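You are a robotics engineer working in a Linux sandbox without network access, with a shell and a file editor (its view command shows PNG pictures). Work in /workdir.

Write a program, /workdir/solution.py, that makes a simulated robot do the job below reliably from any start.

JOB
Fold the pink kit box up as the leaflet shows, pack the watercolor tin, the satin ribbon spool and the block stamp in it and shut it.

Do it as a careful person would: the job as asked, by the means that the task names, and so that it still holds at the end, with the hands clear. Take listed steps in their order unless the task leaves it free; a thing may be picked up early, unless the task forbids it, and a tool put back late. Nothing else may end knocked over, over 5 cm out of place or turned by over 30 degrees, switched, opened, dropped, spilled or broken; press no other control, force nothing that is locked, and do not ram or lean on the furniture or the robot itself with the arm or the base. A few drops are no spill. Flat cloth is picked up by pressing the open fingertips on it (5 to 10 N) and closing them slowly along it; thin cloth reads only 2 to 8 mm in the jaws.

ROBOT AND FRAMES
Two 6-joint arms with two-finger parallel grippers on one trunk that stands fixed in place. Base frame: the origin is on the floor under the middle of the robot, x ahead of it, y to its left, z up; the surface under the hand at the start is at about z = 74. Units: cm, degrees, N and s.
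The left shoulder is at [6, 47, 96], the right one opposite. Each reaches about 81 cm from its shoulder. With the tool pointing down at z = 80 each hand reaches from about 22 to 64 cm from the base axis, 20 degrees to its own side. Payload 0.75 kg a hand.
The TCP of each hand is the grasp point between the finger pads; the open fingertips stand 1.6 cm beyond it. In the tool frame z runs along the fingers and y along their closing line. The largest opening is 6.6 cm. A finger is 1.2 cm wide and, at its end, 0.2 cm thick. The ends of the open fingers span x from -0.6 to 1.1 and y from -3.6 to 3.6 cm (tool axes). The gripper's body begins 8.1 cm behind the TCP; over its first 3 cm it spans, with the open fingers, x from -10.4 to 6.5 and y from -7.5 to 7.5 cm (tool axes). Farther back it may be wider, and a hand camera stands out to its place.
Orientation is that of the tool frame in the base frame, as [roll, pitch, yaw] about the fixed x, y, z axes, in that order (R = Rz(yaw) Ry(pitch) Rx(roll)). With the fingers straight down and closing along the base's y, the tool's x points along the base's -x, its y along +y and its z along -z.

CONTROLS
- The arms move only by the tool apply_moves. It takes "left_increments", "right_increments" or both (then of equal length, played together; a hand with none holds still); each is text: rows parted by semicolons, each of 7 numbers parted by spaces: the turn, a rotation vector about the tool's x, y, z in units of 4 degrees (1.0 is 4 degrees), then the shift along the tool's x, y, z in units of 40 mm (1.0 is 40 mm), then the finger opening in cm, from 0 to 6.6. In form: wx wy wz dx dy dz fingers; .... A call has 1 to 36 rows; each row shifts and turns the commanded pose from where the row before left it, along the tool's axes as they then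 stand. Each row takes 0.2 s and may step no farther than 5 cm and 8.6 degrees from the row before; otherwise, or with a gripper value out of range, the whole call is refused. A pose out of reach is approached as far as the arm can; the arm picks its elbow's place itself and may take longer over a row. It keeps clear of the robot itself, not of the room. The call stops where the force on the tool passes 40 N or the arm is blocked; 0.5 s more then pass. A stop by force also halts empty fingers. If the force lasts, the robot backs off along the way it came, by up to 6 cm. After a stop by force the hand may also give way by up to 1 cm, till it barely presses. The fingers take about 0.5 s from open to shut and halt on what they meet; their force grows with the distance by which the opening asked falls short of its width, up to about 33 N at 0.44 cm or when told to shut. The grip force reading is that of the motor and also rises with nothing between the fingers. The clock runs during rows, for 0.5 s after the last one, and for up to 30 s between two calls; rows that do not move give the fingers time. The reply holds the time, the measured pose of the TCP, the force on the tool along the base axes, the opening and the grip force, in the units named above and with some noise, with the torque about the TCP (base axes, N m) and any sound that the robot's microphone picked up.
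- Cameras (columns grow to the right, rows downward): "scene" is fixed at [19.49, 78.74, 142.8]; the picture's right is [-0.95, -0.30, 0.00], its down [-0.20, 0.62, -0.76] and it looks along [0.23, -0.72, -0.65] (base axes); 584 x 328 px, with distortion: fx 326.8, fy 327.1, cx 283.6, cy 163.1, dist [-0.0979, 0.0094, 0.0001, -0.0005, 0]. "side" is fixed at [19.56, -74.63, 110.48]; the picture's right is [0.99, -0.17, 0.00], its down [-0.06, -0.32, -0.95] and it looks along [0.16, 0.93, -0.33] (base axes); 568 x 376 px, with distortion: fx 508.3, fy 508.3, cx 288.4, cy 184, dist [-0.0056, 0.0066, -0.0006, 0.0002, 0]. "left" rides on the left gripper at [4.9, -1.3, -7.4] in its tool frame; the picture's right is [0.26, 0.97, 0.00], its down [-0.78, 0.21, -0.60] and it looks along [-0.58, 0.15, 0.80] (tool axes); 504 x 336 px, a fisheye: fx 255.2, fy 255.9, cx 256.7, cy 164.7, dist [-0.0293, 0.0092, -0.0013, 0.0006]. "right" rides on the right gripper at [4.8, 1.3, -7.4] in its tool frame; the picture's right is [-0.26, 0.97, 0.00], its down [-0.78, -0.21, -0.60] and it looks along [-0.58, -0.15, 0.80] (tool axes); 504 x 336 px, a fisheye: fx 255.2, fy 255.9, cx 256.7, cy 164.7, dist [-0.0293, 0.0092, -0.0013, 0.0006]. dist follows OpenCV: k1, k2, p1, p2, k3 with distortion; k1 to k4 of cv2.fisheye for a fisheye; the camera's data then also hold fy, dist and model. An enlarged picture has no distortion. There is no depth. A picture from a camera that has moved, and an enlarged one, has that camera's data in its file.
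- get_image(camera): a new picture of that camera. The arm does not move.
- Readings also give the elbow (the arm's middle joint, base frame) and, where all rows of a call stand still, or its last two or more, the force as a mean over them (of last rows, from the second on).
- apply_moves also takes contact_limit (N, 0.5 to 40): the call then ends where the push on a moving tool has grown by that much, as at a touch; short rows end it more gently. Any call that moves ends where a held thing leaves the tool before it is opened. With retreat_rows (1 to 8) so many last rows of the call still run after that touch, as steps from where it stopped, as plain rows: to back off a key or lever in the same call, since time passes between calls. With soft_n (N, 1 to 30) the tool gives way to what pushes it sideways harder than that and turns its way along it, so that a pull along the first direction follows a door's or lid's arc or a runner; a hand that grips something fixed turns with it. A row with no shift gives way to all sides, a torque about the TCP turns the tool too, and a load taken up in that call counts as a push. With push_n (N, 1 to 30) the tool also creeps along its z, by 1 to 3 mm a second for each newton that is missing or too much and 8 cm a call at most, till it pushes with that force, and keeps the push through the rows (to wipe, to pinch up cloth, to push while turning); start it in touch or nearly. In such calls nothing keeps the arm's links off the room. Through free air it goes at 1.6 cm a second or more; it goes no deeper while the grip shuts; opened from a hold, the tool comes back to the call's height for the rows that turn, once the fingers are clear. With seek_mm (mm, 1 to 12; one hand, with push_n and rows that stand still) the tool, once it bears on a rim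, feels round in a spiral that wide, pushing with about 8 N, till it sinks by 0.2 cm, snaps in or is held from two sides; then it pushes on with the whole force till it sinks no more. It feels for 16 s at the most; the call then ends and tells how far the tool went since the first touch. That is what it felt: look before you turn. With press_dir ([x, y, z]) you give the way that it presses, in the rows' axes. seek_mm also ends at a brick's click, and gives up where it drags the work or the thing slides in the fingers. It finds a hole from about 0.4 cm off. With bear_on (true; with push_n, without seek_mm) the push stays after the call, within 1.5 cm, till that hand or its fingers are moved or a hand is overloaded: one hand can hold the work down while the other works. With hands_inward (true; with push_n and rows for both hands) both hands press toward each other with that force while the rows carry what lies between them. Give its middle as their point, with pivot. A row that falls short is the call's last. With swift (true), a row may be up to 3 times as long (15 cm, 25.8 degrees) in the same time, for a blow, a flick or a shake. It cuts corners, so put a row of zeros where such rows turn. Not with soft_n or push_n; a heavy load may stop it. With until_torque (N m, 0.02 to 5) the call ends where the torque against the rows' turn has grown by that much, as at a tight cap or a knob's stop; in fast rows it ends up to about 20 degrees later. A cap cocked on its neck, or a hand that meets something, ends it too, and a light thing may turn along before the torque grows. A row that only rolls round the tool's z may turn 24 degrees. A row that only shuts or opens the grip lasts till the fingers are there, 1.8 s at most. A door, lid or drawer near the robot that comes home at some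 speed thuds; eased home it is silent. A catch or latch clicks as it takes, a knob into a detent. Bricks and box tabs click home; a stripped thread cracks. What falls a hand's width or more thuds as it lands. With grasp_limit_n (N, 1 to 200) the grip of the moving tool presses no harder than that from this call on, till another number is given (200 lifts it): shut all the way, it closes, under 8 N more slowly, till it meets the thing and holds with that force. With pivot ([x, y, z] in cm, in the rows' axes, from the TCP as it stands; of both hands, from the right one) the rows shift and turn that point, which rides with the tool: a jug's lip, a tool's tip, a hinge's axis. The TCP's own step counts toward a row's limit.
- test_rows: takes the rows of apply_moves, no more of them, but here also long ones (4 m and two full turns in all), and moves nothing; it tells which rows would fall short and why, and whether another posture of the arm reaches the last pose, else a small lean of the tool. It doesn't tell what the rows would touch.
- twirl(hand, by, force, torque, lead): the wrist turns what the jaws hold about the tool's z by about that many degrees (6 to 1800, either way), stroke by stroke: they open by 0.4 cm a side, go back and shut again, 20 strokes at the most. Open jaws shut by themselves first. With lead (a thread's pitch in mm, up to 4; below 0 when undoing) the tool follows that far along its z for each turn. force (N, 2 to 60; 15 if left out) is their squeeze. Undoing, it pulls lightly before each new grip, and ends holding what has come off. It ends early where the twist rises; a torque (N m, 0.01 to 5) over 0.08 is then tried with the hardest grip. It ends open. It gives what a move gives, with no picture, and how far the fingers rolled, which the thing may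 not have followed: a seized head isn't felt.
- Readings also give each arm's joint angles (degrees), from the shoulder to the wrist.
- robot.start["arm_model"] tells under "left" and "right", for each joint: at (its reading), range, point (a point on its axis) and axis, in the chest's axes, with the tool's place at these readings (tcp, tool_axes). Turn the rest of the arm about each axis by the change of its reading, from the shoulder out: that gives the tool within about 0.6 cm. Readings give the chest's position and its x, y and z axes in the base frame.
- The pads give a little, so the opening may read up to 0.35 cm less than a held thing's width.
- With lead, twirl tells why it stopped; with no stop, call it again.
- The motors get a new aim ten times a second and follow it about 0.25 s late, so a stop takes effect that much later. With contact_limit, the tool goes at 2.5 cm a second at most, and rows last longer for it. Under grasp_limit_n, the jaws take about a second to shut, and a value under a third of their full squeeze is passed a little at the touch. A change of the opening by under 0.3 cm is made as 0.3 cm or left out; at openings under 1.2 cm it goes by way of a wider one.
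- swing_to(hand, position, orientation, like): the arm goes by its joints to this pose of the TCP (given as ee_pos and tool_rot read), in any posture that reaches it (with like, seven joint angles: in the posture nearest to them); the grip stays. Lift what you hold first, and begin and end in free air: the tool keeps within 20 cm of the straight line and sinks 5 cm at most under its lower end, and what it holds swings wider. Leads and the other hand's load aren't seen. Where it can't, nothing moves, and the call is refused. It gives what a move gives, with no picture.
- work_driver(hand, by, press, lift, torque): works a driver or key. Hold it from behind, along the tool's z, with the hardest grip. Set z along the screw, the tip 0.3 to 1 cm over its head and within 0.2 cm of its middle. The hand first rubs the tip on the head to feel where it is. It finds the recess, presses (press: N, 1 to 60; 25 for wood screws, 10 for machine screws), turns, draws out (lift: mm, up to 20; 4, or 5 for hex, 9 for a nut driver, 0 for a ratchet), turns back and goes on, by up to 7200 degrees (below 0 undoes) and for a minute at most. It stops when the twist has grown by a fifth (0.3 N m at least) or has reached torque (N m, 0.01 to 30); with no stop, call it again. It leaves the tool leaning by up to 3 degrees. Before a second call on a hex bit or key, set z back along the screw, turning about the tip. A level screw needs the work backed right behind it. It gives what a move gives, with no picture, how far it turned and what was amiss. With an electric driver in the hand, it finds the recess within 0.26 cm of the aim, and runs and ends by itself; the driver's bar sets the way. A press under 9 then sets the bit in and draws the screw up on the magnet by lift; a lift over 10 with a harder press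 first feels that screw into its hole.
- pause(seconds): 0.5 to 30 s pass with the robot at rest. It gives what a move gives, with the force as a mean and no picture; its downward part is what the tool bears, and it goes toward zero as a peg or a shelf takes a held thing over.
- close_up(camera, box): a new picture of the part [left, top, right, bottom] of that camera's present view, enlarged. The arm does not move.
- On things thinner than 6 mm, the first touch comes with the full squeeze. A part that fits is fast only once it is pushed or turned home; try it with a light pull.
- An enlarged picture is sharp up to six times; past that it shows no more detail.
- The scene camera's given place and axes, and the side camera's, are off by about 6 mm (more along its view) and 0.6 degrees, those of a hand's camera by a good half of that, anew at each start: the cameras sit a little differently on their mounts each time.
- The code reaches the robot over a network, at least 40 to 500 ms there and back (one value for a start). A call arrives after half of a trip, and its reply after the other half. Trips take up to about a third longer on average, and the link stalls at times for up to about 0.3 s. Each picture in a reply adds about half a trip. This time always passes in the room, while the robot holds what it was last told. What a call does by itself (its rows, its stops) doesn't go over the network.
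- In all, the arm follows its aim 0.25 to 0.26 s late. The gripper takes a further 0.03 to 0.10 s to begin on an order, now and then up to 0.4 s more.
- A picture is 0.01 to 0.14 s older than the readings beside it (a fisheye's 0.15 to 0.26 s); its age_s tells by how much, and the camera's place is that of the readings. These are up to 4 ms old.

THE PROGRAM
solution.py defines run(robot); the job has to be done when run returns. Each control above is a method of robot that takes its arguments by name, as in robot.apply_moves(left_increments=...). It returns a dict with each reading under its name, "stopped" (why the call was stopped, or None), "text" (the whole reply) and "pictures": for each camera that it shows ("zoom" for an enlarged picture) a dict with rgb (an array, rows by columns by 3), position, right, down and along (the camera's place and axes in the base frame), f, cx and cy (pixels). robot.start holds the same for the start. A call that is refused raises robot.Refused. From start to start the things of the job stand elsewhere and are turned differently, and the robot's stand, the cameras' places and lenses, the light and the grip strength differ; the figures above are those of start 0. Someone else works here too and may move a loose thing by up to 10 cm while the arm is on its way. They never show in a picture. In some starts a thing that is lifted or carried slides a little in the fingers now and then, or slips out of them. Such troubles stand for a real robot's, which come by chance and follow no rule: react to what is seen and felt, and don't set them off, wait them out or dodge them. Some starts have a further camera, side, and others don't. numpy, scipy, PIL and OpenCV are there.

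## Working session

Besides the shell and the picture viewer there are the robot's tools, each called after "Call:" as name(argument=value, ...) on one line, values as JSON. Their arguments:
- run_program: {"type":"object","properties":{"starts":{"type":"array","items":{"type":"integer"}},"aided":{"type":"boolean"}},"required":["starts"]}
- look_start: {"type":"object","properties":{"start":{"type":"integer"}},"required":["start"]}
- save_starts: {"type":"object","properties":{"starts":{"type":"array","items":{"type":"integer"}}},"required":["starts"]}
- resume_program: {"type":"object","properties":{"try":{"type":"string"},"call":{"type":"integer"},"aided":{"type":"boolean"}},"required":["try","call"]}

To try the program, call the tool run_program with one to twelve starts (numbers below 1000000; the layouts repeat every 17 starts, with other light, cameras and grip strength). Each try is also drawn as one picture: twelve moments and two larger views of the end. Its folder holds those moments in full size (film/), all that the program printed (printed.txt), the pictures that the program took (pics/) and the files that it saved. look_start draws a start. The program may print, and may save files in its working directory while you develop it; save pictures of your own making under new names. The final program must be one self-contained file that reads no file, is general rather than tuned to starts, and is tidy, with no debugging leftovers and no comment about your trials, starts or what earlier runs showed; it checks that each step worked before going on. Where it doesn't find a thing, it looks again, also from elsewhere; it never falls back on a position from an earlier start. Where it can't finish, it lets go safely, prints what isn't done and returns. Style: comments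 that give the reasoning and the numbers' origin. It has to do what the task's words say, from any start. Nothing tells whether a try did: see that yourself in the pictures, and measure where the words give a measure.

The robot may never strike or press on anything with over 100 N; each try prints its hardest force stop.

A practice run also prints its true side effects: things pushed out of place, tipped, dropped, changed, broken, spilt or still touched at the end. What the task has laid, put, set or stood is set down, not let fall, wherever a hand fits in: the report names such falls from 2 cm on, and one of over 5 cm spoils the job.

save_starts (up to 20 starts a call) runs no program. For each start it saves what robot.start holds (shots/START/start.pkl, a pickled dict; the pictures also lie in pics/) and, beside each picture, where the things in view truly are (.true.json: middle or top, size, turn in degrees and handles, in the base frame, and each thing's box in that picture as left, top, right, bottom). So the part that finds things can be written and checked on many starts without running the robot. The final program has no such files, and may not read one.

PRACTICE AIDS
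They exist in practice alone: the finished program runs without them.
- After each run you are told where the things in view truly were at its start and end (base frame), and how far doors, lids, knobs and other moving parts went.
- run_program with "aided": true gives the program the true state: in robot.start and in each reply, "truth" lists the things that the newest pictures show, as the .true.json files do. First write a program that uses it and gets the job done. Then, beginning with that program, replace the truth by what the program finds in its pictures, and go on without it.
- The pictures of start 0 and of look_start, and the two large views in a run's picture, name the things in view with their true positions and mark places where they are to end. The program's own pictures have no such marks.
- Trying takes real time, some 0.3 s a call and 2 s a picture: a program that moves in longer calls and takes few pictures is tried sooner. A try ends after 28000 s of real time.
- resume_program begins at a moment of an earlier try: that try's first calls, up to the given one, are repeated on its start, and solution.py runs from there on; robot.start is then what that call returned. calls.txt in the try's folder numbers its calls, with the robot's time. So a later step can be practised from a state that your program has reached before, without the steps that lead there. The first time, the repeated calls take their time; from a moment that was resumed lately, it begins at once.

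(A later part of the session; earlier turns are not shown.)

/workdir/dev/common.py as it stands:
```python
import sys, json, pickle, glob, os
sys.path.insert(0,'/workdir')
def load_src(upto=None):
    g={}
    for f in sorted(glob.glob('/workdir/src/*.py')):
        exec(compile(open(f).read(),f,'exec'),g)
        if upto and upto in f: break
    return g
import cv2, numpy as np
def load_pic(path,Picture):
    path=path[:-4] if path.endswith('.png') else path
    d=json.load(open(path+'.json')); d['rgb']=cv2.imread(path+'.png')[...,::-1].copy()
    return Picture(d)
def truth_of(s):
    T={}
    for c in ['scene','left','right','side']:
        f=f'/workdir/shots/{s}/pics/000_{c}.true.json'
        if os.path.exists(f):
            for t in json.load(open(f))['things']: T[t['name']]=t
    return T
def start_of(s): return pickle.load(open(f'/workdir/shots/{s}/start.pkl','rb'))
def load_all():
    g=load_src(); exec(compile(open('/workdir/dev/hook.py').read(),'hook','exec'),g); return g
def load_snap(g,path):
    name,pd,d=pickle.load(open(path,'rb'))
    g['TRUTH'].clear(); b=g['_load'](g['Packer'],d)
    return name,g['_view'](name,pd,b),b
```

```bash
cd /workdir && cat src/e_see.py src/g_pack.py
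```

```text
# ---------------------------------------------------------------- looking

SURE = 0.66         # a thing's print scores over 0.7 from close by; wood, box and leaflet under 0.6
MAP_LO, MAP_HI = (15, -60), (85, 40)


def footprint(name, pose):
    """Points round a thing's foot."""
    ring = np.array([(*cis(a), 0) for a in range(0, 360, 15)])
    if name != SPOOL:
        ring /= np.abs(ring).max(1, keepdims=True)
    return apply(pose, ring * SIZE[name] / 2)


def distance_to(name, pose, points):
    """The level distance of each point from a thing."""
    half = vec(*SIZE[name][:2]) / 2
    r = half[0] if name == SPOOL else 0
    return np.linalg.norm(np.maximum(np.abs(apply(inv(pose), points)[..., :2]) - half + r, 0), axis=-1) - r


class Watcher(Bot):
    def __init__(self, robot):
        super().__init__(robot)
        self.fixed = [name for name in self.first if name not in self.arms]
        self.things = {}
        self.table = np.zeros(np.subtract(MAP_HI, MAP_LO)[::-1])      # votes for table top, a cm a cell

    def adopt(self, track):
        self.track = track
        for side, arm in self.arms.items():
            arm.offsets = track.x[track.at[side]].copy()

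    def find_box(self, views, near=None):
        """The best fit that starts from where any one view shows the box's outline."""
        fits = [self.track.fitted(views)] if near else []
        for pose, score in (self.track.search(view, near) for view in views):
            if score > 0.35 and all(gap_between(pose, f.box)[0] > 1.5 for f in fits):
                guess = self.track.copy()
                guess.place_box(pose, 1.5, 3)
                fits.append(guess.fitted(views))
        return max(fits, key=Tracker.score, default=self.track)

    def see(self, *arms, **doubts):
        """Measures box and folds with the fixed cameras and these hands'. doubts names folds that
        may not have come out as expected, each with the range in which it may be."""
        around = np.vstack([self.track.corners() + d for d in (3 * X, -3 * X, 3 * Y, -3 * Y, 4 * Z)])
        views = [self.zoom(name, around) for name in self.fixed] + [self.picture(arm.side) for arm in arms]
        self.track.loosen()
        best = self.track.fitted(views)
        if best.share() < 0.7:
            views += [self.picture(name) for name in self.fixed]
            best = self.find_box(views, near=40)
        prior = self.track.copy()
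        for name, (lo, hi) in doubts.items():
            for angle in np.arange(lo, hi + 1, 14):
                guess = prior.copy()
                guess.place_box(best.box, 0.8, 2.5)
                guess.expect_fold(name, angle, 6)
                guess = guess.fitted(views)
                if guess.score() > best.score() + 4:
                    best = guess
            prior.expect_fold(name, best.angles[name], 5)
        self.seen(views, best)
        if best.share() < 0.5:
            raise Trouble("the box cannot be made out")
        self.adopt(best)
        return views

    def box_distance(self, point):
        """How far a point is beside or before the tray."""
        u, v, _ = apply(inv(self.track.box), point)
        return np.hypot(max(abs(u) - SIDE_U, 0), max(-WALL_V - v, 0))

    def walled_in(self, point):
        return self.track.angles["front"] > 45 and self.box_distance(point) == 0

    def look_at(self, arm, point, height=9.0, swing=0.0):
        """Brings a hand's camera to look at a point from the shoulder's side, or swing degrees round."""
        way, _ = arm.way_to(point)
        sight = rot(Z, swing) @ way
        for short in (1 if self.walled_in(point) else 7, 14, 21, 28):
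            poses = [hand(point + height * Z - short * sight - height * np.tan(np.radians(lean)) * way,
                          leaning(lean, -way), np.cross(Z, sight)) for lean in (0, 10, 20, 30)]
            pose = min(poses, key=arm.strain)
            if arm.strain(pose) < np.inf and pose[0, 3] > 26:      # the arms' platform ends at x = 17
                self.play(Path(arm).over(pose, height + 2, gap=OPEN).wait(1))
                return True
        return False

    def rest(self, *arms):
        """Hands go up to their own sides, where their cameras still see the box."""
        paths = []
        for arm in arms:
            s = 1 if arm is self.left else -1
            pose = hand(vec(33, 3 + 26 * s, TABLE_Z + 19), leaning(10, s * Y), vec(s, 0.5, 0))
            if gap_between(arm.wish, pose)[0] > 1:
                paths.append(Path(arm).over(pose, 19, gap=OPEN).wait(1))
        if paths:
            self.play(*paths)

    def withdraw(self):
        """Both hands let go of what they touch, back away along their fingers and go to rest."""
        for arm in sorted(self.arms.values(), key=lambda arm: np.linalg.norm(arm.load)):     # the holding one last
            arm.give_up()
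            p = Path(arm).grip(min(arm.opening + 1.5, OPEN), 3)
            try:
                self.play(p.to(arm.in_reach(p.pose @ frame(p=-7 * Z)), 6), grasp_limit_n=200)
            except Trouble as why:
                print("Backing away:", why)
        for arm in sorted(self.arms.values(), key=lambda arm: -arm.wish[2, 3]):
            try:
                self.rest(arm)
            except Trouble:
                self.swing_home(arm)

    def swing_home(self, arm):
        """Where no straight way leads out of a posture, the arm goes back to its first one."""
        start = self.robot.start
        self.call("swing_to", hand=arm.side, position=start[arm.side + "_ee_pos"],
                  orientation=start[arm.side + "_tool_rot"], like=start[arm.side + "_joint angles"])
        arm.restart()
        arm.give_up()

    def nearer(self, point):
        """The hand that is to deal with a point; the other one makes room. A raised lid bars the left one."""
        arm = self.right if self.right.way_to(point)[1] < 74 or self.track.angles["back"] > 15 else self.left
        self.rest(self.left if arm is self.right else self.right)
        return arm

    def map_table(self, view):
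        votes = np.where(view.wood | (view.tint > PINK), 1, -1) * ~view.robot
        votes, seen = view.plan(votes.astype(np.float32), self.track.camera(view)[0], frame(p=TABLE_Z * Z), MAP_LO, MAP_HI, 1)
        self.table += votes * seen

    def on_table(self, points):
        return np.mean(sample(self.table, points[:, :2] - MAP_LO) > 0) > 0.9

    def candidates(self, name, views, foot, radius):
        """Where the views may show a thing, best first, but not on another: (score, pose)."""
        found = [m for view in views for m in find_thing(name, view, self.track.camera(view)[0], foot, radius)]
        others = [(n, T) for n, T in self.things.items() if n != name]
        found = [m for m in found if min(arm.way_to(m[1][:3, 3])[1] for arm in self.arms.values()) < 78]
        return sorted((m for m in found if all(distance_to(n, T, m[1][:3, 3]) > 0.3 for n, T in others)), key=lambda m: -m[0])

    def spot(self, name, arm, foot):
        """Takes a thing's pose from a hand's picture, if that shows it near foot."""
        found = self.candidates(name, [self.picture(arm.side)], foot, 12)
        self.spotted(name, found)
        known = found and name in self.things and gap_between(found[0][1], self.things[name])[0] < 1.5
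        if not found or found[0][0] < SURE - 0.1 * known:
            return False
        self.things[name] = found[0][1]
        return True

    def confirm(self, name, foot):
        """Looks at a place from close by, and anew if the thing shows beside it."""
        for _ in range(3):
            arm = self.nearer(foot)
            if not (self.look_at(arm, foot) and self.spot(name, arm, foot)):
                break
            foot, before = self.things[name][:3, 3], foot
            if np.linalg.norm(foot - before) < 4:
                return True
        self.things.pop(name, None)
        return False

    def survey(self, names):
        """Finds things anew: from high up and with the fixed cameras, then each from close by."""
        middle = vec(48, -12, TABLE_Z)
        area = middle + np.array([(x, y, 0) for x in (-24, 24) for y in (-28, 28)])
        for swing in (0, -35, 35):
            self.rest(self.left)
            views = []
            for x, y in ((42, -8), (60, -4), (60, -26), (42, -28)):
                if self.look_at(self.right, vec(x, y, TABLE_Z), 19, swing):
                    views.append(self.picture("right"))
                    self.map_table(views[-1])
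            views += [self.zoom(name, area) for name in self.fixed] + [self.picture("left")]
            for name in [n for n in SIZE if n in names and n not in self.things]:
                tried = []
                for score, pose in self.candidates(name, views, middle, 34):
                    if len(tried) < 4 and score > SURE - 0.1 and all(gap_between(pose, T)[0] > 6 for T in tried):
                        tried.append(pose)
                        if self.confirm(name, pose[:3, 3]):
                            break
            if all(name in self.things for name in names):
                return
        raise Trouble("the %s is not to be found" % " and the ".join(n for n in names if n not in self.things))

    def locate(self, name):
        if not (name in self.things and self.confirm(name, self.things[name][:3, 3])):
            self.survey([name])

    def seen(self, views, best):
        pass

    def spotted(self, name, found):
        pass


# ---------------------------------------------------------------- packing

# Places on the box's floor (u, v), with the long sides along v.
# They leave room for the fingers' backs beside each thing, and for wings and flap along the walls.
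PACKED = {SPOOL: (2.8, 3.5), STAMP: (3.0, -2.7), TIN: (-2.75, 0.2)}


def grips(name):
    """Ways to hold a thing: lean, the way it leans, width in the jaws, tool pose in the thing's frame."""
    length, width, _ = SIZE[name]
    for turn in range(0, 360, {TIN: 180, SPOOL: 20, STAMP: 90}[name]):
        way, across = rot(Z, turn)[:, :2].T
        for lean in (0, 8, 20, 30, 40):
            for s in (-1, 1):
                end = 0.25 * Z - 0.7 * np.tan(np.radians(lean)) * way       # the pads' middle is on the thing's
                yield lean, turn, length if turn % 180 == 90 else width, hand(end, leaning(lean, way), s * across)


def in_the_way(name, pose, boxes, spare=0.0):
    """Whether a thing lies where the blank, or a finger beside it, passes at any of these poses."""
    u, v, _ = np.vstack([apply(inv(box), footprint(name, pose)) for box in boxes]).T
    u = np.abs(u) - spare
    return np.any((v < 36) & (v + spare > -np.select([u < 3.5, u < 10, u < 17.5], [25.5, 22.3, 16], -36)))


class Packer(Folder):
    def __init__(self, robot):
        super().__init__(robot)
        self.packed = set()

    def room(self, name, points):
        """How far these points stay from the other things."""
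        return min([distance_to(n, T, points).min() for n, T in self.things.items() if n != name], default=9)

    def inside(self, name):
        u, v, _ = apply(inv(self.track.box), footprint(name, self.things[name])).T
        return np.abs(u).max() < SIDE_U + 0.3 and np.abs(v).max() < WALL_V + 0.3

    def best_move(self, arm, name, goals, most_lean=40):
        """The easiest grip that can take a thing and set it on one of goals(turn), a list with the
        best first: (grip, width, goal), or None."""
        options = []
        for lean, turn, width, grip in grips(name):
            start = self.things[name] @ grip
            if lean <= most_lean and (most_lean > 8 or width == SIZE[name][1]):
                room = self.room(name, apply(start, [TIP + s * (width / 2 + 0.9) * Y for s in (-1, 1)]))
                cost = arm.strain(start) + lean / 15 + 3 * max(2 - room, 0) + width / 4
                if cost < np.inf and room > 0.9:
                    options.append((cost, turn, grip, width))
        moves = []
        for cost, turn, grip, width in sorted(options, key=lambda o: o[0])[:20]:
            for rank, goal in enumerate(goals(turn)[:25]):
                total = cost + arm.strain(goal @ grip) + rank / 10
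                if total < np.inf:
                    moves.append((total, grip, width, goal))
                    break
        return min(moves, key=lambda m: m[0])[1:] if moves else None

    def check_grip(self, arm, width):
        if abs(arm.opening - width + 0.1) > 0.45:
            raise Slipped("the fingers hold nothing of that width")

    def move_thing(self, arm, name, grip, width, goal):
        """Picks a thing up and sets it down at goal. It travels low, and rises only to pass a wall.
        Nothing is done if a last look from above finds it gone from its place. Tells whether the
        fingers still held it when it touched down."""
        before = self.things[name]
        above = shifted(before @ grip @ frame(p=2 * X), 7 * Z)
        self.play(Path(arm).over(above, 10, gap=OPEN).wait(1))
        if not self.spot(name, arm, before[:3, 3]) or gap_between(before, self.things[name])[0] > 1.5:
            return False
        start, end, placed = self.things[name] @ grip, goal @ grip, False
        self.play(Path(arm).to(shifted(start, 2.2 * Z), 8, gap=min(width + 1.8, OPEN)).wait(1))
        self.settle(arm)
        self.play(Path(arm).to(start, 4).wait(1), free=False)
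        try:
            self.play(Path(arm).grip(0, 7), free=False, grasp_limit_n=18)
            self.check_grip(arm, width)
            p = Path(arm).by(2.4 * Z, 6)
            way = np.linspace(0, 1, 30)[:, None] * (start - end)[:3, 3]
            if self.walled_in(goal[:3, 3]):
                for d in [d for d in way if self.box_distance(end[:3, 3] + d) > SIZE[name][0] / 2 + 2.5][:1]:
                    p.to(shifted(end, d * (1, 1, 0) + 2.4 * Z), 14, 45)
                self.play(p.wait(1), carrying=True)
                self.check_grip(arm, width)
                in_box = inv(self.track.box) @ goal
                self.see()
                goal = self.track.box @ in_box
                end = goal @ grip
                p = Path(arm).by(5.2 * Z, 14).to(shifted(end, 7.4 * Z), 16, 42).wait(1)
            self.play(p.to(shifted(end, 2.4 * Z), 14, 45).wait(1), carrying=True)
            self.play(Path(arm).to(shifted(end, 0.5 * Z), 5).to(shifted(end, -0.05 * Z), 2).wait(1), free=False, carrying=True)
            self.check_grip(arm, width)
            self.things[name], placed = goal, True
        except Slipped:
            self.things[name] = arm.true() @ inv(grip)
            self.things[name][2, 3] = TABLE_Z
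        except Trouble as why:
            print("The %s is put back: %s" % (name, why))
            self.play(Path(arm).over(shifted(start, 0.5 * Z), 8).to(start, 2).wait(1), free=False)
        self.play(Path(arm).grip(width + 0.6, 4).by(9 * Z, 8), grasp_limit_n=200)
        return placed

    def draw_near(self, arm, name):
        """Shut fingertips press on a thing's top and draw it toward the shoulder, by the freest way."""
        pose = self.things[name]
        top = pose[:3, 3] + SIZE[name][2] * Z
        way, far = arm.way_to(top)
        shifts = [rot(Z, a) @ -way * np.clip(far - 54, 4, 13) for a in (0, -15, 15, -30, 30, -45, 45)]

        def freedom(shift):
            swept = np.vstack([footprint(name, shifted(pose, s * shift)) for s in (0.3, 0.6, 1)])
            return min(self.room(name, swept), min(map(self.box_distance, swept)), 2.5)
        shift = max(shifts, key=freedom)
        start = self.pressing(arm, top, top + shift)
        if start is None:
            raise Trouble("the %s is out of reach" % name)
        self.play(Path(arm).over(shifted(start, 2 * Z), 10, gap=0).wait(1))
        self.settle(arm, shifted(start, 0.5 * Z))
        p = Path(arm).to(start, 1.5).to(start, push=-5 * Z, rows=3)
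        p.to(shifted(start, shift), 5, push=2 * unit(shift) - 5 * Z).wait(1)
        self.play(p.to(p.pose, rows=2).by(8 * Z))
        self.things[name] = shifted(pose, shift)

    def free_places(self, name, xs, ys, fits):
        """Poses on the table that fit, with finger room all round; the nearest to the grid's middle first."""
        places = []
        for pose in (flat_pose(x, y, TABLE_Z, yaw) for x in xs for y in ys for yaw in range(0, 360, 30)):
            points = footprint(name, pose)
            room = self.room(name, points)
            if room > 2.5 and fits(pose) and self.on_table(points + 0.6 * (points - pose[:3, 3])):
                places.append((np.hypot(pose[0, 3] - np.mean(xs), pose[1, 3] - ys[0]) - 2 * min(room, 4.5), pose))
        return [pose for _, pose in sorted(places, key=lambda place: place[0])]

    def clear_way(self, boxes):
        """Things in the blank's way are set aside on the right, from where they are packed later.
        Those that only the left hand can take, it first sets down between the hands."""
        def far(pose):
            return self.right.way_to(pose[:3, 3])[1]

        def misplaced(name):
            return in_the_way(name, self.things[name], boxes) or far(self.things[name]) > 71
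        for _ in range(12):
            name = min(filter(misplaced, SIZE), key=lambda n: far(self.things[n]), default=None)
            if name is None:
                return
            self.locate(name)
            if not misplaced(name):
                continue
            aside = self.free_places(name, range(32, 60, 3), range(-24, -42, -2),
                                     lambda T: 33 < far(T) < 55 and not in_the_way(name, T, boxes, 1.5))
            between = self.free_places(name, range(35, 45, 3), range(2, -12, -2), lambda T: far(T) < 56)
            for arm, other, places in ((self.right, self.left, aside), (self.left, self.right, between)):
                def facing(turn):       # the places at which this grip leans toward the shoulder
                    return [T for T in places if np.dot(rot(Z, yaw_of(T) + turn)[:, 0], arm.way_to(T[:3, 3])[0]) < -0.9]
                move = self.best_move(arm, name, facing)
                if move:
                    self.rest(other)
                    self.move_thing(arm, name, *move)
                    self.locate(name)
                    break
            else:
                self.draw_near(self.nearer(self.things[name][:3, 3]), name)
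        raise Trouble("no room can be made for folding")

    def pack(self, name):
        def places(turn):
            return [self.track.box @ flat_pose(*PACKED[name], HALF, -90 - turn)]
        for _ in range(8):
            self.locate(name)
            if self.inside(name):
                return
            move = self.best_move(self.right, name, places, most_lean=8)
            if not move:
                self.draw_near(self.right, name)
            elif self.move_thing(self.right, name, *move):
                # Walls and shade may hide it now, so the touch counts unless it is seen elsewhere.
                foot = self.things[name][:3, 3]
                self.look_at(self.right, foot)
                self.spot(name, self.right, foot)
                if self.inside(name):
                    self.packed.add(name)
                    return
        raise Trouble("the %s does not get into the box" % name)
```

```bash
cd /workdir && cat src/d_x_things.py; cat dev/pic.py; ls runs/074_start0/ runs/074_start0/pics | head -60; sed -n 20,66p runs/074_start0/calls.txt | cut -c1-100
```

```text
# ---------------------------------------------------------------- finding the things to pack

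TIN, SPOOL, STAMP = "watercolor tin", "satin ribbon spool", "block stamp"
SIZE = {TIN: (10.0, 4.5, 1.6), SPOOL: (5.2, 5.2, 1.6), STAMP: (5.5, 3.6, 1.7)}
# The stamp has the table's colour, so it is known by the shade round its top and by its lettering:
# ink from 0 to 9, in cells of 1.5 mm.
LETTERING = (" 22 43 211 25     12            ",
             " 44 2612362351    35   2 1 1 1  ",
             " 442 5355945784   53  564525564 ",
             " 578263635 6754   61 3545655854 ",
             " 77565344628351  173346626735311",
             " 21 31112423 2    442142 22 3311")


def top_print(name, step):
    """The look of a thing's top, with step cm to a pixel (rows: its y)."""
    w, h = (2 * int((size / 2 + (0.5 if name == STAMP else -0.2)) / step) + 1 for size in SIZE[name][:2])
    x, y = np.meshgrid((np.arange(3 * w) - 1.5 * w + 0.5) * step / 3, (np.arange(3 * h) - 1.5 * h + 0.5) * step / 3)
    im = np.empty((*x.shape, 3), np.float32)
    if name == TIN:
        im[:] = 220, 205, 180
        im[(np.abs(x) < 4.05) & (np.abs(y - 1.07) < 0.38)] = 135, 125, 105
        paints = (170, 32, 25), (215, 105, 30), (222, 185, 40), (55, 130, 55), (35, 130, 130), (55, 80, 165)
        for i, paint in enumerate(paints):
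            im[np.hypot(x - 1.45 * (i - 2.5), y + 0.9) < 0.6] = paint
    elif name == SPOOL:
        im[:] = 150, 120, 140
        for radius, colour in ((2.6, (115, 65, 145)), (1.72, (225, 215, 200)), (0.9, (180, 170, 160))):
            im[np.hypot(x, y) < radius] = colour
    else:
        ink = np.array([[float(c) for c in row.replace(" ", "0")] for row in LETTERING])
        im[:] = 200 - 10 * map_coordinates(ink, [2.5 - y / 0.15, 15.5 + x / 0.15], order=1)[..., None]
        im[(np.abs(x) > SIZE[name][0] / 2) | (np.abs(y) > SIZE[name][1] / 2)] = 160
    return cv2.resize(im, (w, h), interpolation=cv2.INTER_AREA)


def match_print(name, view, pose, centre, radius, yaws, step):
    """The best matches of a thing's print within radius of centre, a point on its top: (score, pose)."""
    def telling(im):        # the stamp's print is faint beside the hand's shadow, which a high pass takes out
        if name != STAMP:
            return im
        return im[..., 1] / (cv2.GaussianBlur(im[..., 1], (0, 0), 0.45 / step, borderType=cv2.BORDER_REPLICATE) + 5) - 1
    blur = max(0.6 * step, 0.1)
    template = telling(cv2.GaussianBlur(top_print(name, step), (0, 0), blur / step))
    h, w = template.shape[:2]
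    half = (int((radius + 1) / step + np.hypot(h, w) / 2) + 0.5) * step
    px_size = np.linalg.norm(centre - pose[:3, 3]) / view.f[0]
    layers = np.dstack([cv2.GaussianBlur(view.rgb.astype(np.float32), (0, 0), max(0.8 * blur / px_size, 0.3)),
                        np.where(view.robot, np.nan, view.tint)]).astype(np.float32)
    plan, seen = view.plan(layers, pose, frame(p=centre), (step / 2 - half,) * 2, (half, half), step)
    marks = np.dstack([plan[..., 1], plan[..., 1] ** 2, np.nan_to_num(plan[..., 3]), seen & np.isfinite(plan[..., 3])])
    layers, mid, matches = (telling(plan[..., :3]), marks), (len(plan) - 1) / 2, []
    for yaw in yaws:
        turn = cv2.getRotationMatrix2D((mid, mid), float(yaw), 1)
        image, marks = (cv2.warpAffine(np.float32(layer), turn, plan.shape[:2]) for layer in layers)
        fit = cv2.matchTemplate(image, template, cv2.TM_CCOEFF_NORMED)
        mean, square, tint, seen = np.moveaxis(cv2.blur(marks, (w, h))[h // 2:-(h // 2), w // 2:-(w // 2)], 2, 0)
        contrast = np.sqrt(np.maximum(square - mean ** 2, 0)) / (mean + 1)
        # A match takes no heed of contrast or mean colour, so wood grain and slots are ruled out by these.
        fit *= (seen > 0.9) & {TIN: contrast > 0.06, STAMP: (contrast > 0.03) & (tint < 0.13),
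                               SPOOL: (contrast > 0.12) & (tint > 0.04)}[name]
        for row, column in np.argwhere((fit > 0.35) & (fit == cv2.dilate(fit, np.ones((h, h))))):
            shift = rot(Z, yaw) @ vec(column + w // 2 - mid, row + h // 2 - mid, 0) * step
            if np.linalg.norm(shift) < radius + 0.5:
                matches.append((fit[row, column], flat_pose(*centre + shift - SIZE[name][2] * Z, yaw)))
    return sorted(matches, key=lambda m: -m[0])


def find_thing(name, view, pose, foot, radius):
    """The places within radius of foot where a view may show a thing, best first: (score, pose)."""
    up, tried, found = SIZE[name][2] * Z, [], []
    for _, rough in match_print(name, view, pose, foot + up, radius, [0] if name == SPOOL else range(0, 360, 10), 0.2):
        if len(tried) < 8 and all(cm > 1.5 or deg > 25 for cm, deg in (gap_between(rough, T) for T in tried)):
            tried.append(rough)
            yaws = [0] if name == SPOOL else yaw_of(rough) + np.arange(-9, 9.1, 1.5)
            found += match_print(name, view, pose, rough[:3, 3] + up, 0.3, yaws, 0.07)[:1]
    return sorted(found, key=lambda m: -m[0])
import sys, os
# pic.py run call... -> file names of the pictures taken at these calls
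run=sys.argv[1]; L=[l.split() for l in open(f'/workdir/runs/{run}/calls.txt') if l[:1].isdigit()]
calls=[int(l[0]) for l in L if l[3] in ('get_image','close_up')]
files=sorted([f for f in os.listdir(f'/workdir/runs/{run}/pics') if f.endswith('.png') and not f.startswith('000')], key=lambda f:int(f.split('_')[0]))
m=dict(zip(calls,files[-len(calls):]))
print(' '.join(f'/workdir/runs/{run}/pics/'+m[int(c)] for c in sys.argv[2:]))
runs/074_start0/:
calls.txt
film
film.png
log.txt
pics
printed.txt
s
solution.py

runs/074_start0/pics:
000_left.json
000_left.png
000_right.json
000_right.png
000_scene.json
000_scene.png
000_side.json
000_side.png
002_zoom.json
002_zoom.png
004_zoom.json
004_zoom.png
005_left.json
005_left.png
006_right.json
006_right.png
008_zoom.json
008_zoom.png
010_zoom.json
010_zoom.png
011_left.json
011_left.png
013_zoom.json
013_zoom.png
014_zoom.json
014_zoom.png
016_left.json
016_left.png
018_zoom.json
018_zoom.png
019_zoom.json
019_zoom.png
021_left.json
021_left.png
025_zoom.json
025_zoom.png
026_zoom.json
026_zoom.png
027_right.json
027_right.png
029_zoom.json
029_zoom.png
031_zoom.json
031_zoom.png
032_right.json
032_right.png
034_zoom.json
034_zoom.png
036_zoom.json
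20 29.3 s close_up
21 29.9 s close_up
22 30.4 s get_image
23 33.9 s apply_moves
24 34.2 s close_up
25 34.8 s close_up
26 35.3 s get_image
27 39.0 s apply_moves
28 39.3 s close_up
29 39.9 s close_up
30 40.4 s get_image
31 44.1 s apply_moves
32 46.4 s apply_moves
33 46.7 s get_image
34 49.4 s apply_moves
35 49.7 s get_image
36 52.6 s apply_moves
37 53.0 s get_image
38 53.5 s close_up
39 54.1 s close_up
40 54.6 s get_image
41 65.5 s apply_moves
42 65.9 s get_image
43 71.3 s apply_moves
44 71.6 s get_image
45 76.3 s apply_moves
46 76.7 s get_image
47 79.4 s apply_moves
48 79.7 s get_image
49 82.8 s apply_moves
50 83.1 s get_image
51 86.4 s apply_moves
52 86.8 s get_image
53 87.3 s close_up
54 87.9 s close_up
55 88.4 s get_image
56 100.5 s apply_moves
57 100.9 s get_image
58 103.6 s apply_moves
59 103.9 s get_image
60 107.2 s apply_moves
61 107.6 s get_image
62 110.8 s apply_moves
63 111.2 s get_image
64 111.7 s close_up
65 112.3 s close_up
66 112.8 s get_image
```

View /workdir/runs/074_start0/film.png

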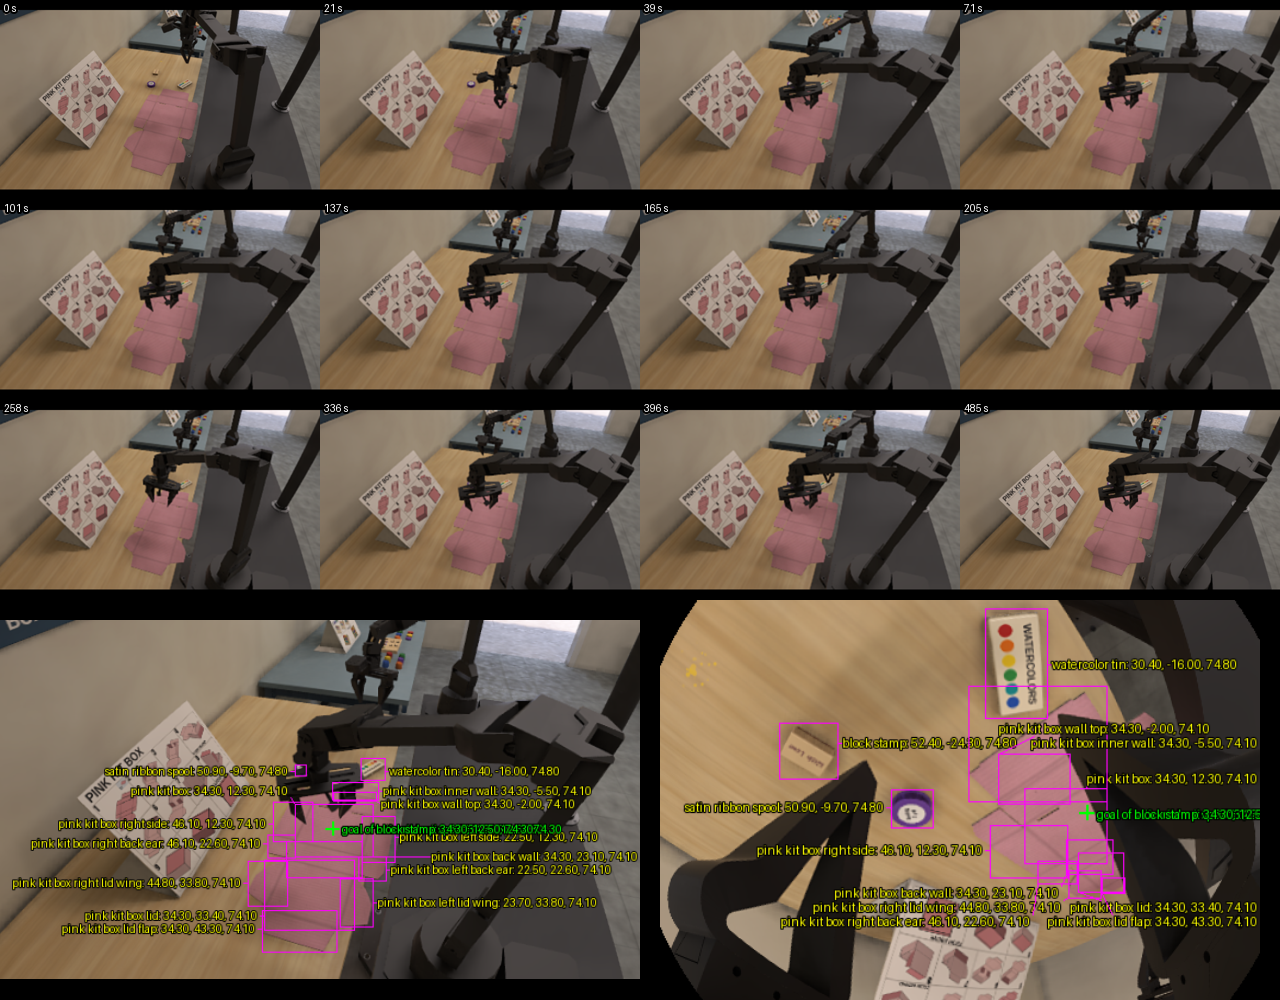

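```bash
cd /workdir && cat dev/hook.py dev/dry.py; cat dev/z2.py | head -40; sed -n 120,200p runs/074_start1/calls.txt | tr '\n' ';' | cut -c1-2500
```

```text
# ======== development harness ========
import pickle as _pk, os as _os, glob as _gl, time as _tm
np.set_printoptions(linewidth=200, suppress=True, precision=2)
TRUTH = {}
if 'DRY' not in globals() and 'load_all' not in globals() and _os.getcwd().startswith('/workdir/runs'):
    _print = print
    def print(*a, **k):
        with open('log.txt', 'a') as f: _print(*a, file=f)
SHORT = {'left side': 'sideL', 'right side': 'sideR', 'left front ear': 'frontearL', 'right front ear': 'frontearR',
         'left back ear': 'backearL', 'right back ear': 'backearR', 'front wall': 'front', 'wall top': 'rim',
         'inner wall': 'inner', 'back wall': 'back', 'lid': 'lid', 'left lid wing': 'wingL', 'right lid wing': 'wingR', 'lid flap': 'flap'}
def _truth(reply):
    if reply.get('truth'):
        for t in TRUTH.values(): t['old'] = True
        for t in reply['truth']:
            n = t['name']; TRUTH[SHORT.get(n[13:], n) if n.startswith('pink kit box ') else n] = t
_said = {}
def _news(n):
    v = TRUTH[n]['now']
    if abs(v - _said.get(n, 0)) < 0.7: return False
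    _said[n] = v; return True
def tr(*names):
    b = TRUTH.get('pink kit box')
    return ('box %s %s tilt %s ' % (b['centre'], b['yaw'], b['tilt']) if b else '') + ' '.join('%s=%s%s' % (n, TRUTH[n]['now'], '?' * ('old' in TRUTH[n])) for n in HINGES if n in TRUTH and _news(n))
_call = Bot.call
def _dev_call(self, name, **kw):
    r = _call(self, name, **kw); _truth(r); self.ncall = getattr(self, 'ncall', 0) + 1
    self.time = r.get('time_s', getattr(self, 'time', 0))
    for line in r.get('text', '').split('\n'):
        if name not in ('get_image', 'close_up') and line and not re.match('left|right|chest|time_s|stop', line): print('   [%d] %s' % (self.ncall, line[:150]))
    if r.get('stopped'): print('   [%d] STOP %s' % (self.ncall, r['stopped'][:90]), r.get('left_force'), r.get('right_force'))
    return r
Bot.call = _dev_call
def _dump(b):
    d = {k: v for k, v in b.__dict__.items() if k not in ('robot', 'arms', 'left', 'right', 'track', 'first')}
    arms = {s: {k: (v.__dict__ if k == 'chain' else v) for k, v in a.__dict__.items()} for s, a in b.arms.items()}
    return dict(bot=d, arms=arms, track={k: v for k, v in b.track.__dict__.items() if k != 'arms'}, first={k: _slim(v) for k, v in b.first.items()}, truth=dict(TRUTH))
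def _make(cls, d):
    o = cls.__new__(cls); o.__dict__.update(d); return o
def _slim(v):
    return {k: x for k, x in v.__dict__.items() if k not in ('pink', 'tint', 'robot', 'wood')}
def _view(name, d, b):
    v = _make(View, d); v.name = name; v.classify()
    if name in b.arms and not hasattr(v, 'basis'): a = b.arms[name]; v.read, v.basis = a.read, a.offset_basis(a.q)
    return v
def _load(cls, s, robot=None):
    b = _make(cls, s['bot']); b.robot = robot; b.heard = ''; b.__dict__.setdefault('tries', Counter()); b.__dict__.setdefault('packed', set())
    b.arms = {k: _make(Arm, dict(v, chain=_make(Chain, v['chain']))) for k, v in s['arms'].items()}
    b.left, b.right = b.arms['left'], b.arms['right']
    b.track = _make(Tracker, dict(s['track'], arms=b.arms)); b.first = {k: _view(k, v, b) for k, v in s['first'].items()}
    TRUTH.update(s['truth'])
    return b
def mark(b, name):
    _pk.dump(_dump(b), open('st_%s.pkl' % name, 'wb')); print('MARK %s call %d t=%.1f' % (name, getattr(b, 'ncall', 0), getattr(b, 'time', 0)), tr())
def restore(cls, robot, run, name):
    b = _load(cls, _pk.load(open('/workdir/runs/%s/st_%s.pkl' % (run, name), 'rb')), robot); return b
def tip_in_box(b, arm, finger=0.0):
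    return apply(inv(b.track.box) @ arm.true(), TIP + finger * Y)
def snap(b, name, label, pts=None):
    pts = [[u, v, z] for u in (-15, 15) for v in (-15, 15) for z in (0, 9)] if pts is None else pts
    pic = b.picture(name) if name in b.arms else b.zoom(name, apply(b.track.box, pts))
    keep(b, name, pic, label); return pic
def keep(b, name, pic, label):
    _os.makedirs('s', exist_ok=True); f = 's/%03d_%s_%s' % (getattr(b, 'ncall', 0), label, name)
    cv2.imwrite(f + '.png', pic.rgb[..., ::-1])
    d = _dump(b); d['first'] = {}
    _pk.dump((name, _slim(pic), d), open(f + '.pkl', 'wb'))
_restore0 = restore
def restore(cls, robot, run, name):
    b = _restore0(cls, robot, run, name)
    for a in b.arms.values():
        if not hasattr(a, 'load'): a.load, a.lead = np.zeros(6), np.zeros(6)
    return b

def sync(b, picture=True):
    """Box pose and folds from the truth."""
    if 'DRY' in globals(): return
    if picture:
        late = b.track.angles['inner'] > 80
        keep(b, 'scene', b.zoom('scene', apply(b.track.box, [[u, v, z] for u in (-16, 16) for v in ((6, 34) if late else (-21, 34)) for z in (0, 16 if late else 9)])), 'sync')
    for n in HINGES:
        if n in TRUTH and 'old' not in TRUTH[n]: b.track.expect_fold(n, TRUTH[n]['now'], 0.3)
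    t = TRUTH['pink kit box']; i = b.track.at['box'].start; yaw = t['yaw']
    for n in ('lid', 'inner', 'back'):
        if n in TRUTH and 'old' not in TRUTH[n]:
            d = np.array(TRUTH[n]['centre'][:2]) - t['centre'][:2]
            if np.linalg.norm(d) > 10:
                y2 = wrap(np.degrees(np.arctan2(d[1], d[0])) - 90, 180); yaw = np.clip(y2, yaw - 0.5, yaw + 0.5); break
    for k, v, sd in ((0, t['centre'][0], 0.05), (1, t['centre'][1], 0.05), (5, yaw, 0.3)): b.track.reset(i + k, v, sd)
def stages(b, steps, first=None, last=None):
    names = [n for n, _ in steps]
    for n, f in steps[(names.index(first) + 1 if first else 0):(names.index(last) + 1 if last else None)]:
        if globals().get('DRY'): f()
        elif not b.attempt(f): return print('GAVE UP', n, tr())
        mark(b, n)
def restore_at(cls, robot, run, pkl):
    s = _pk.load(open(_gl.glob('/workdir/runs/%s/s/%s*.pkl' % (run, pkl))[0], 'rb'))[2]
    s['first'] = _pk.load(open(_gl.glob('/workdir/runs/%s/st_*.pkl' % run)[0], 'rb'))['first']
    return _load(cls, s, robot)
def wall(b, label):
    f, r, i = (TRUTH[n]['now'] for n in ('front', 'rim', 'inner'))
    tab = apply(panel_frames(dict(b.track.angles, front=f, rim=r, inner=i))['inner'], (0, -20.87, 0))
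    print('   %-10s %.1f %.1f %.1f tab' % (label, f, r, i), tab[1:], 'tip', tip_in_box(b, b.right), 'gap', b.right.opening, 'Fz', b.right.force[2])
"""Dry run of solution.py: perfect arms, no pictures. Reports reach use and clearances."""
import sys, os, pickle, inspect, numpy as np
sys.path.insert(0, '/workdir/dev'); from body import *
from scipy.spatial import cKDTree
os.makedirs('/tmp/dry', exist_ok=True); os.chdir('/tmp/dry')
g = {'__name__': 'dry', 'DRY': True}; exec(compile(open('/workdir/solution.py').read(), 'solution.py', 'exec'), g)
Bot, Arm, apply = g['Bot'], g['Arm'], g['apply']
stat = {'t': 0, 'calls': 0}
SHEET = {}; SWEPT = {}
for n, p in g['PANELS'].items():
    lo, hi = p.outline.min(0), p.outline.max(0)
    P = np.stack(np.meshgrid(*[np.linspace(a + .01, b - .01, int((b - a) / 0.7) + 2) for a, b in zip(lo, hi)]), -1).reshape(-1, 2)
    P = P[g['in_polygon'](p.outline, P)]; SHEET[n] = np.c_[P, 0 * P[:, 0]]
def cloud(a):
    T = a.true(); pts = a.chain.links(a.q)[1]
    return apply(T, BODY), apply(T, fingers(a.gap)), np.linspace(pts[2], pts[4], 12)
def play(self, *paths, free=True, **kw):
    n = max(len(p.rows) for p in paths); stat['t'] += n * 0.2 + 0.8; stat['calls'] += 1
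    where = '/'.join('%s:%d' % (f.function, f.lineno) for f in inspect.stack()[1:3][::-1])
    for p in paths: p.wait(n - len(p.rows))
    fr = g['panel_frames'](self.track.angles); names = sum([[k] * len(v) for k, v in SHEET.items()], [])
    box = cKDTree(np.vstack([apply(self.track.box @ fr[k], v) for k, v in SHEET.items()]))
    worst = {}
    def flag(key, value, limit, text):
        if value < limit and value < worst.get(key, (1e9,))[0]: worst[key] = (value, text)
    for i in range(n):
        for p in paths:
            a = p.arm; q0 = a.q_wish.copy()
            try: a.row(*p.rows[i])
            except g['Trouble'] as e: print('  XX', where, 'row', i, e, np.round(a.q)); raise
            a.q = a.q_wish.copy(); a.read = a.chain.fk(a.q); a.opening = a.gap
            t = '%s row %d/%d q %s' % (a.side, i, n, np.round(a.q))
            flag('limit', np.minimum(a.q - a.chain.lo, a.chain.hi - a.q).min(), 4, t); flag('elbow', a.q[2], 30, t); flag('step', -np.abs(a.q - q0).max(), -22, t)
            body, fing, fore = cloud(a)
            SWEPT.setdefault((where.split(':')[0], a.side), []).append(apply(g['inv'](self.track.box), np.vstack([body, fing] + [fore + 3 * d for d in np.vstack([np.eye(3), -np.eye(3)])])))
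            flag('table', body[:, 2].min() - 74, 2, t)
            flag('platform', np.hypot(np.maximum(body[:, 0] - 17, 0), np.maximum(body[:, 2] - 83, 0)).min(), 2, t)
            d, k = box.query(body); flag('box', d.min(), 1.2, names[k[d.argmin()]] + ' ' + t)
        (b1, f1, e1), (b2, f2, e2) = cloud(self.left), cloud(self.right)
        h1, h2 = np.vstack([b1, f1]), np.vstack([b2, f2]); t2 = cKDTree(h2)
        flag('hands', min(t2.query(h1)[0].min(), t2.query(e1)[0].min() - 3, cKDTree(h1).query(e2)[0].min() - 3), 3, 'row %d/%d' % (i, n))
    for p in paths: p.arm.touching = not free
    for k, (v, t) in worst.items():
      if k not in SKIP: print('  !! %s %s %.1f %s' % (where, k, v, t))
    return {}
Bot.play = play
Bot.settle = lambda self, arm, pose=None, **k: pose is None or play(self, g['Path'](arm).to(pose))
Bot.call = lambda *a, **k: {}
g['snap'] = lambda *a, **k: None; g['mark'] = lambda *a, **k: None; g['DRY'] = True
class R: start = None
if len(sys.argv) > 1: R.start = pickle.load(open('/workdir/shots/%s/start.pkl' % sys.argv[1], 'rb'))
g['print'] = print if os.environ.get('V') else lambda *a, **k: None
from common import truth_of
R.start['truth'] = list(truth_of(sys.argv[1]).values())
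SKIP = os.environ.get('SKIP', 'box').split(',')
try: g['run'](R()); print('dry ok: %d moves, %.0f s' % (stat['calls'], stat['t']))
except g['Trouble'] as e: print('dry trouble', e)
pickle.dump(SWEPT, open('/tmp/dry/swept.pkl', 'wb'))
_c2 = Bot.call
def _call2(self, name, **kw):
    r = _c2(self, name, **kw)
    if 'left_force' in r:
        out = []
        for s, a in self.arms.items():
            W = np.r_[r[s + '_force'], np.array(r[s + '_wrist_torque']) * 100]
            give = a.chain.jacobian(a.q)[1].T @ (W * vec(1, 1, 1, *[np.pi / 180] * 3)) * 0.573 / STIFFNESS
            qc = a.chain.ik(a.cmd, a.q, 6)[0]
            out.append('%s q-qc %s give %s rest %s' % (s[0], (a.q - qc)[:5], give[:5], (a.q - qc - give)[:5]))
        print('  ', self.ncall, out[1], 'z %.2f' % self.right.read[2, 3]); 
        if r.get('stopped') or name == 'pause' or self.ncall % 6 == 0: print('      ', out[0])
    return r
Bot.call = _call2
def run(robot):
    b = restore_at(Dev, robot, '071_start15', '224'); arm = b.right
    def go(label, p, **k):
        b.play(p, free=False, **k); wall(b, label); return 'click' in b.heard
    b.play(Path(arm).by(3 * Z).wait(1)); b.play(Path(arm).by(-2 * Z).wait(1))
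    b.play(Path(arm).to(b.astride(2.4, 8), gap=2.4).to(b.astride(2.4, 1.2), 6).wait(1), free=False); wall(b, 'astride')
    for gap in (1.4, 1.1):
        if go('sq %.1f' % gap, Path(arm).to(b.astride(1.0, 1.2), 2, gap=gap, rows=3).wait(2)): return
        b.call('pause', seconds=0.5)
        if go('  open', Path(arm).grip(2.0, 3).to(b.astride(1.6, 1.2), 2, rows=2)): return
    b.play(Path(arm).grip(3, 2).by(8 * Z).wait(1), free=False); b.play(Path(arm).by(-2 * Z).wait(1), free=False)
120 172.2 s close_up;121 172.4 s get_image;122 172.6 s get_image;123 174.6 s apply_moves;124 179.2 s apply_moves;125 179.3 s close_up;126 179.5 s close_up;127 179.8 s get_image;128 181.1 s apply_moves;129 182.2 s apply_moves;130 183.3 s apply_moves;131 185.3 s apply_moves;132 186.4 s apply_moves;133 188.7 s apply_moves;134 194.8 s apply_moves;135 198.1 s apply_moves;136 198.2 s close_up;137 198.4 s close_up;138 198.7 s get_image;139 203.5 s apply_moves;140 206.8 s apply_moves;141 206.9 s close_up;142 207.2 s close_up;143 207.4 s get_image;144 207.8 s close_up;145 208.1 s get_image;146 208.3 s get_image;147 208.5 s close_up;148 211.3 s apply_moves;149 213.8 s apply_moves;150 215.9 s apply_moves;151 219.6 s apply_moves;152 219.7 s close_up;153 220.0 s close_up;154 220.2 s get_image;155 220.4 s get_image;156 228.3 s apply_moves;157 228.5 s close_up;158 228.7 s close_up;159 228.9 s get_image;160 229.2 s get_image;161 231.1 s apply_moves;162 236.6 s apply_moves;163 236.8 s close_up;164 237.0 s close_up;165 237.3 s get_image;166 237.5 s get_image;167 241.1 s apply_moves;168 243.6 s apply_moves;169 246.9 s apply_moves;170 247.0 s close_up;171 247.3 s close_up;172 247.5 s get_image;173 248.8 s apply_moves;174 249.9 s apply_moves;175 250.9 s apply_moves;176 253.1 s apply_moves;177 255.3 s apply_moves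;178 261.2 s apply_moves;179 264.3 s apply_moves;180 264.5 s close_up;181 264.7 s close_up;182 265.0 s get_image;183 267.7 s apply_moves;184 267.8 s close_up;185 268.1 s close_up;186 268.3 s get_image;187 269.6 s apply_moves;188 270.7 s apply_moves;189 271.8 s apply_moves;190 273.8 s apply_moves;191 276.1 s apply_moves;192 282.0 s apply_moves;193 285.2 s apply_moves;194 285.3 s close_up;195 285.6 s close_up;196 285.8 s get_image;197 286.6 s close_up;198 286.9 s get_image;199 287.1 s get_image;200 287.4 s close_up;
```

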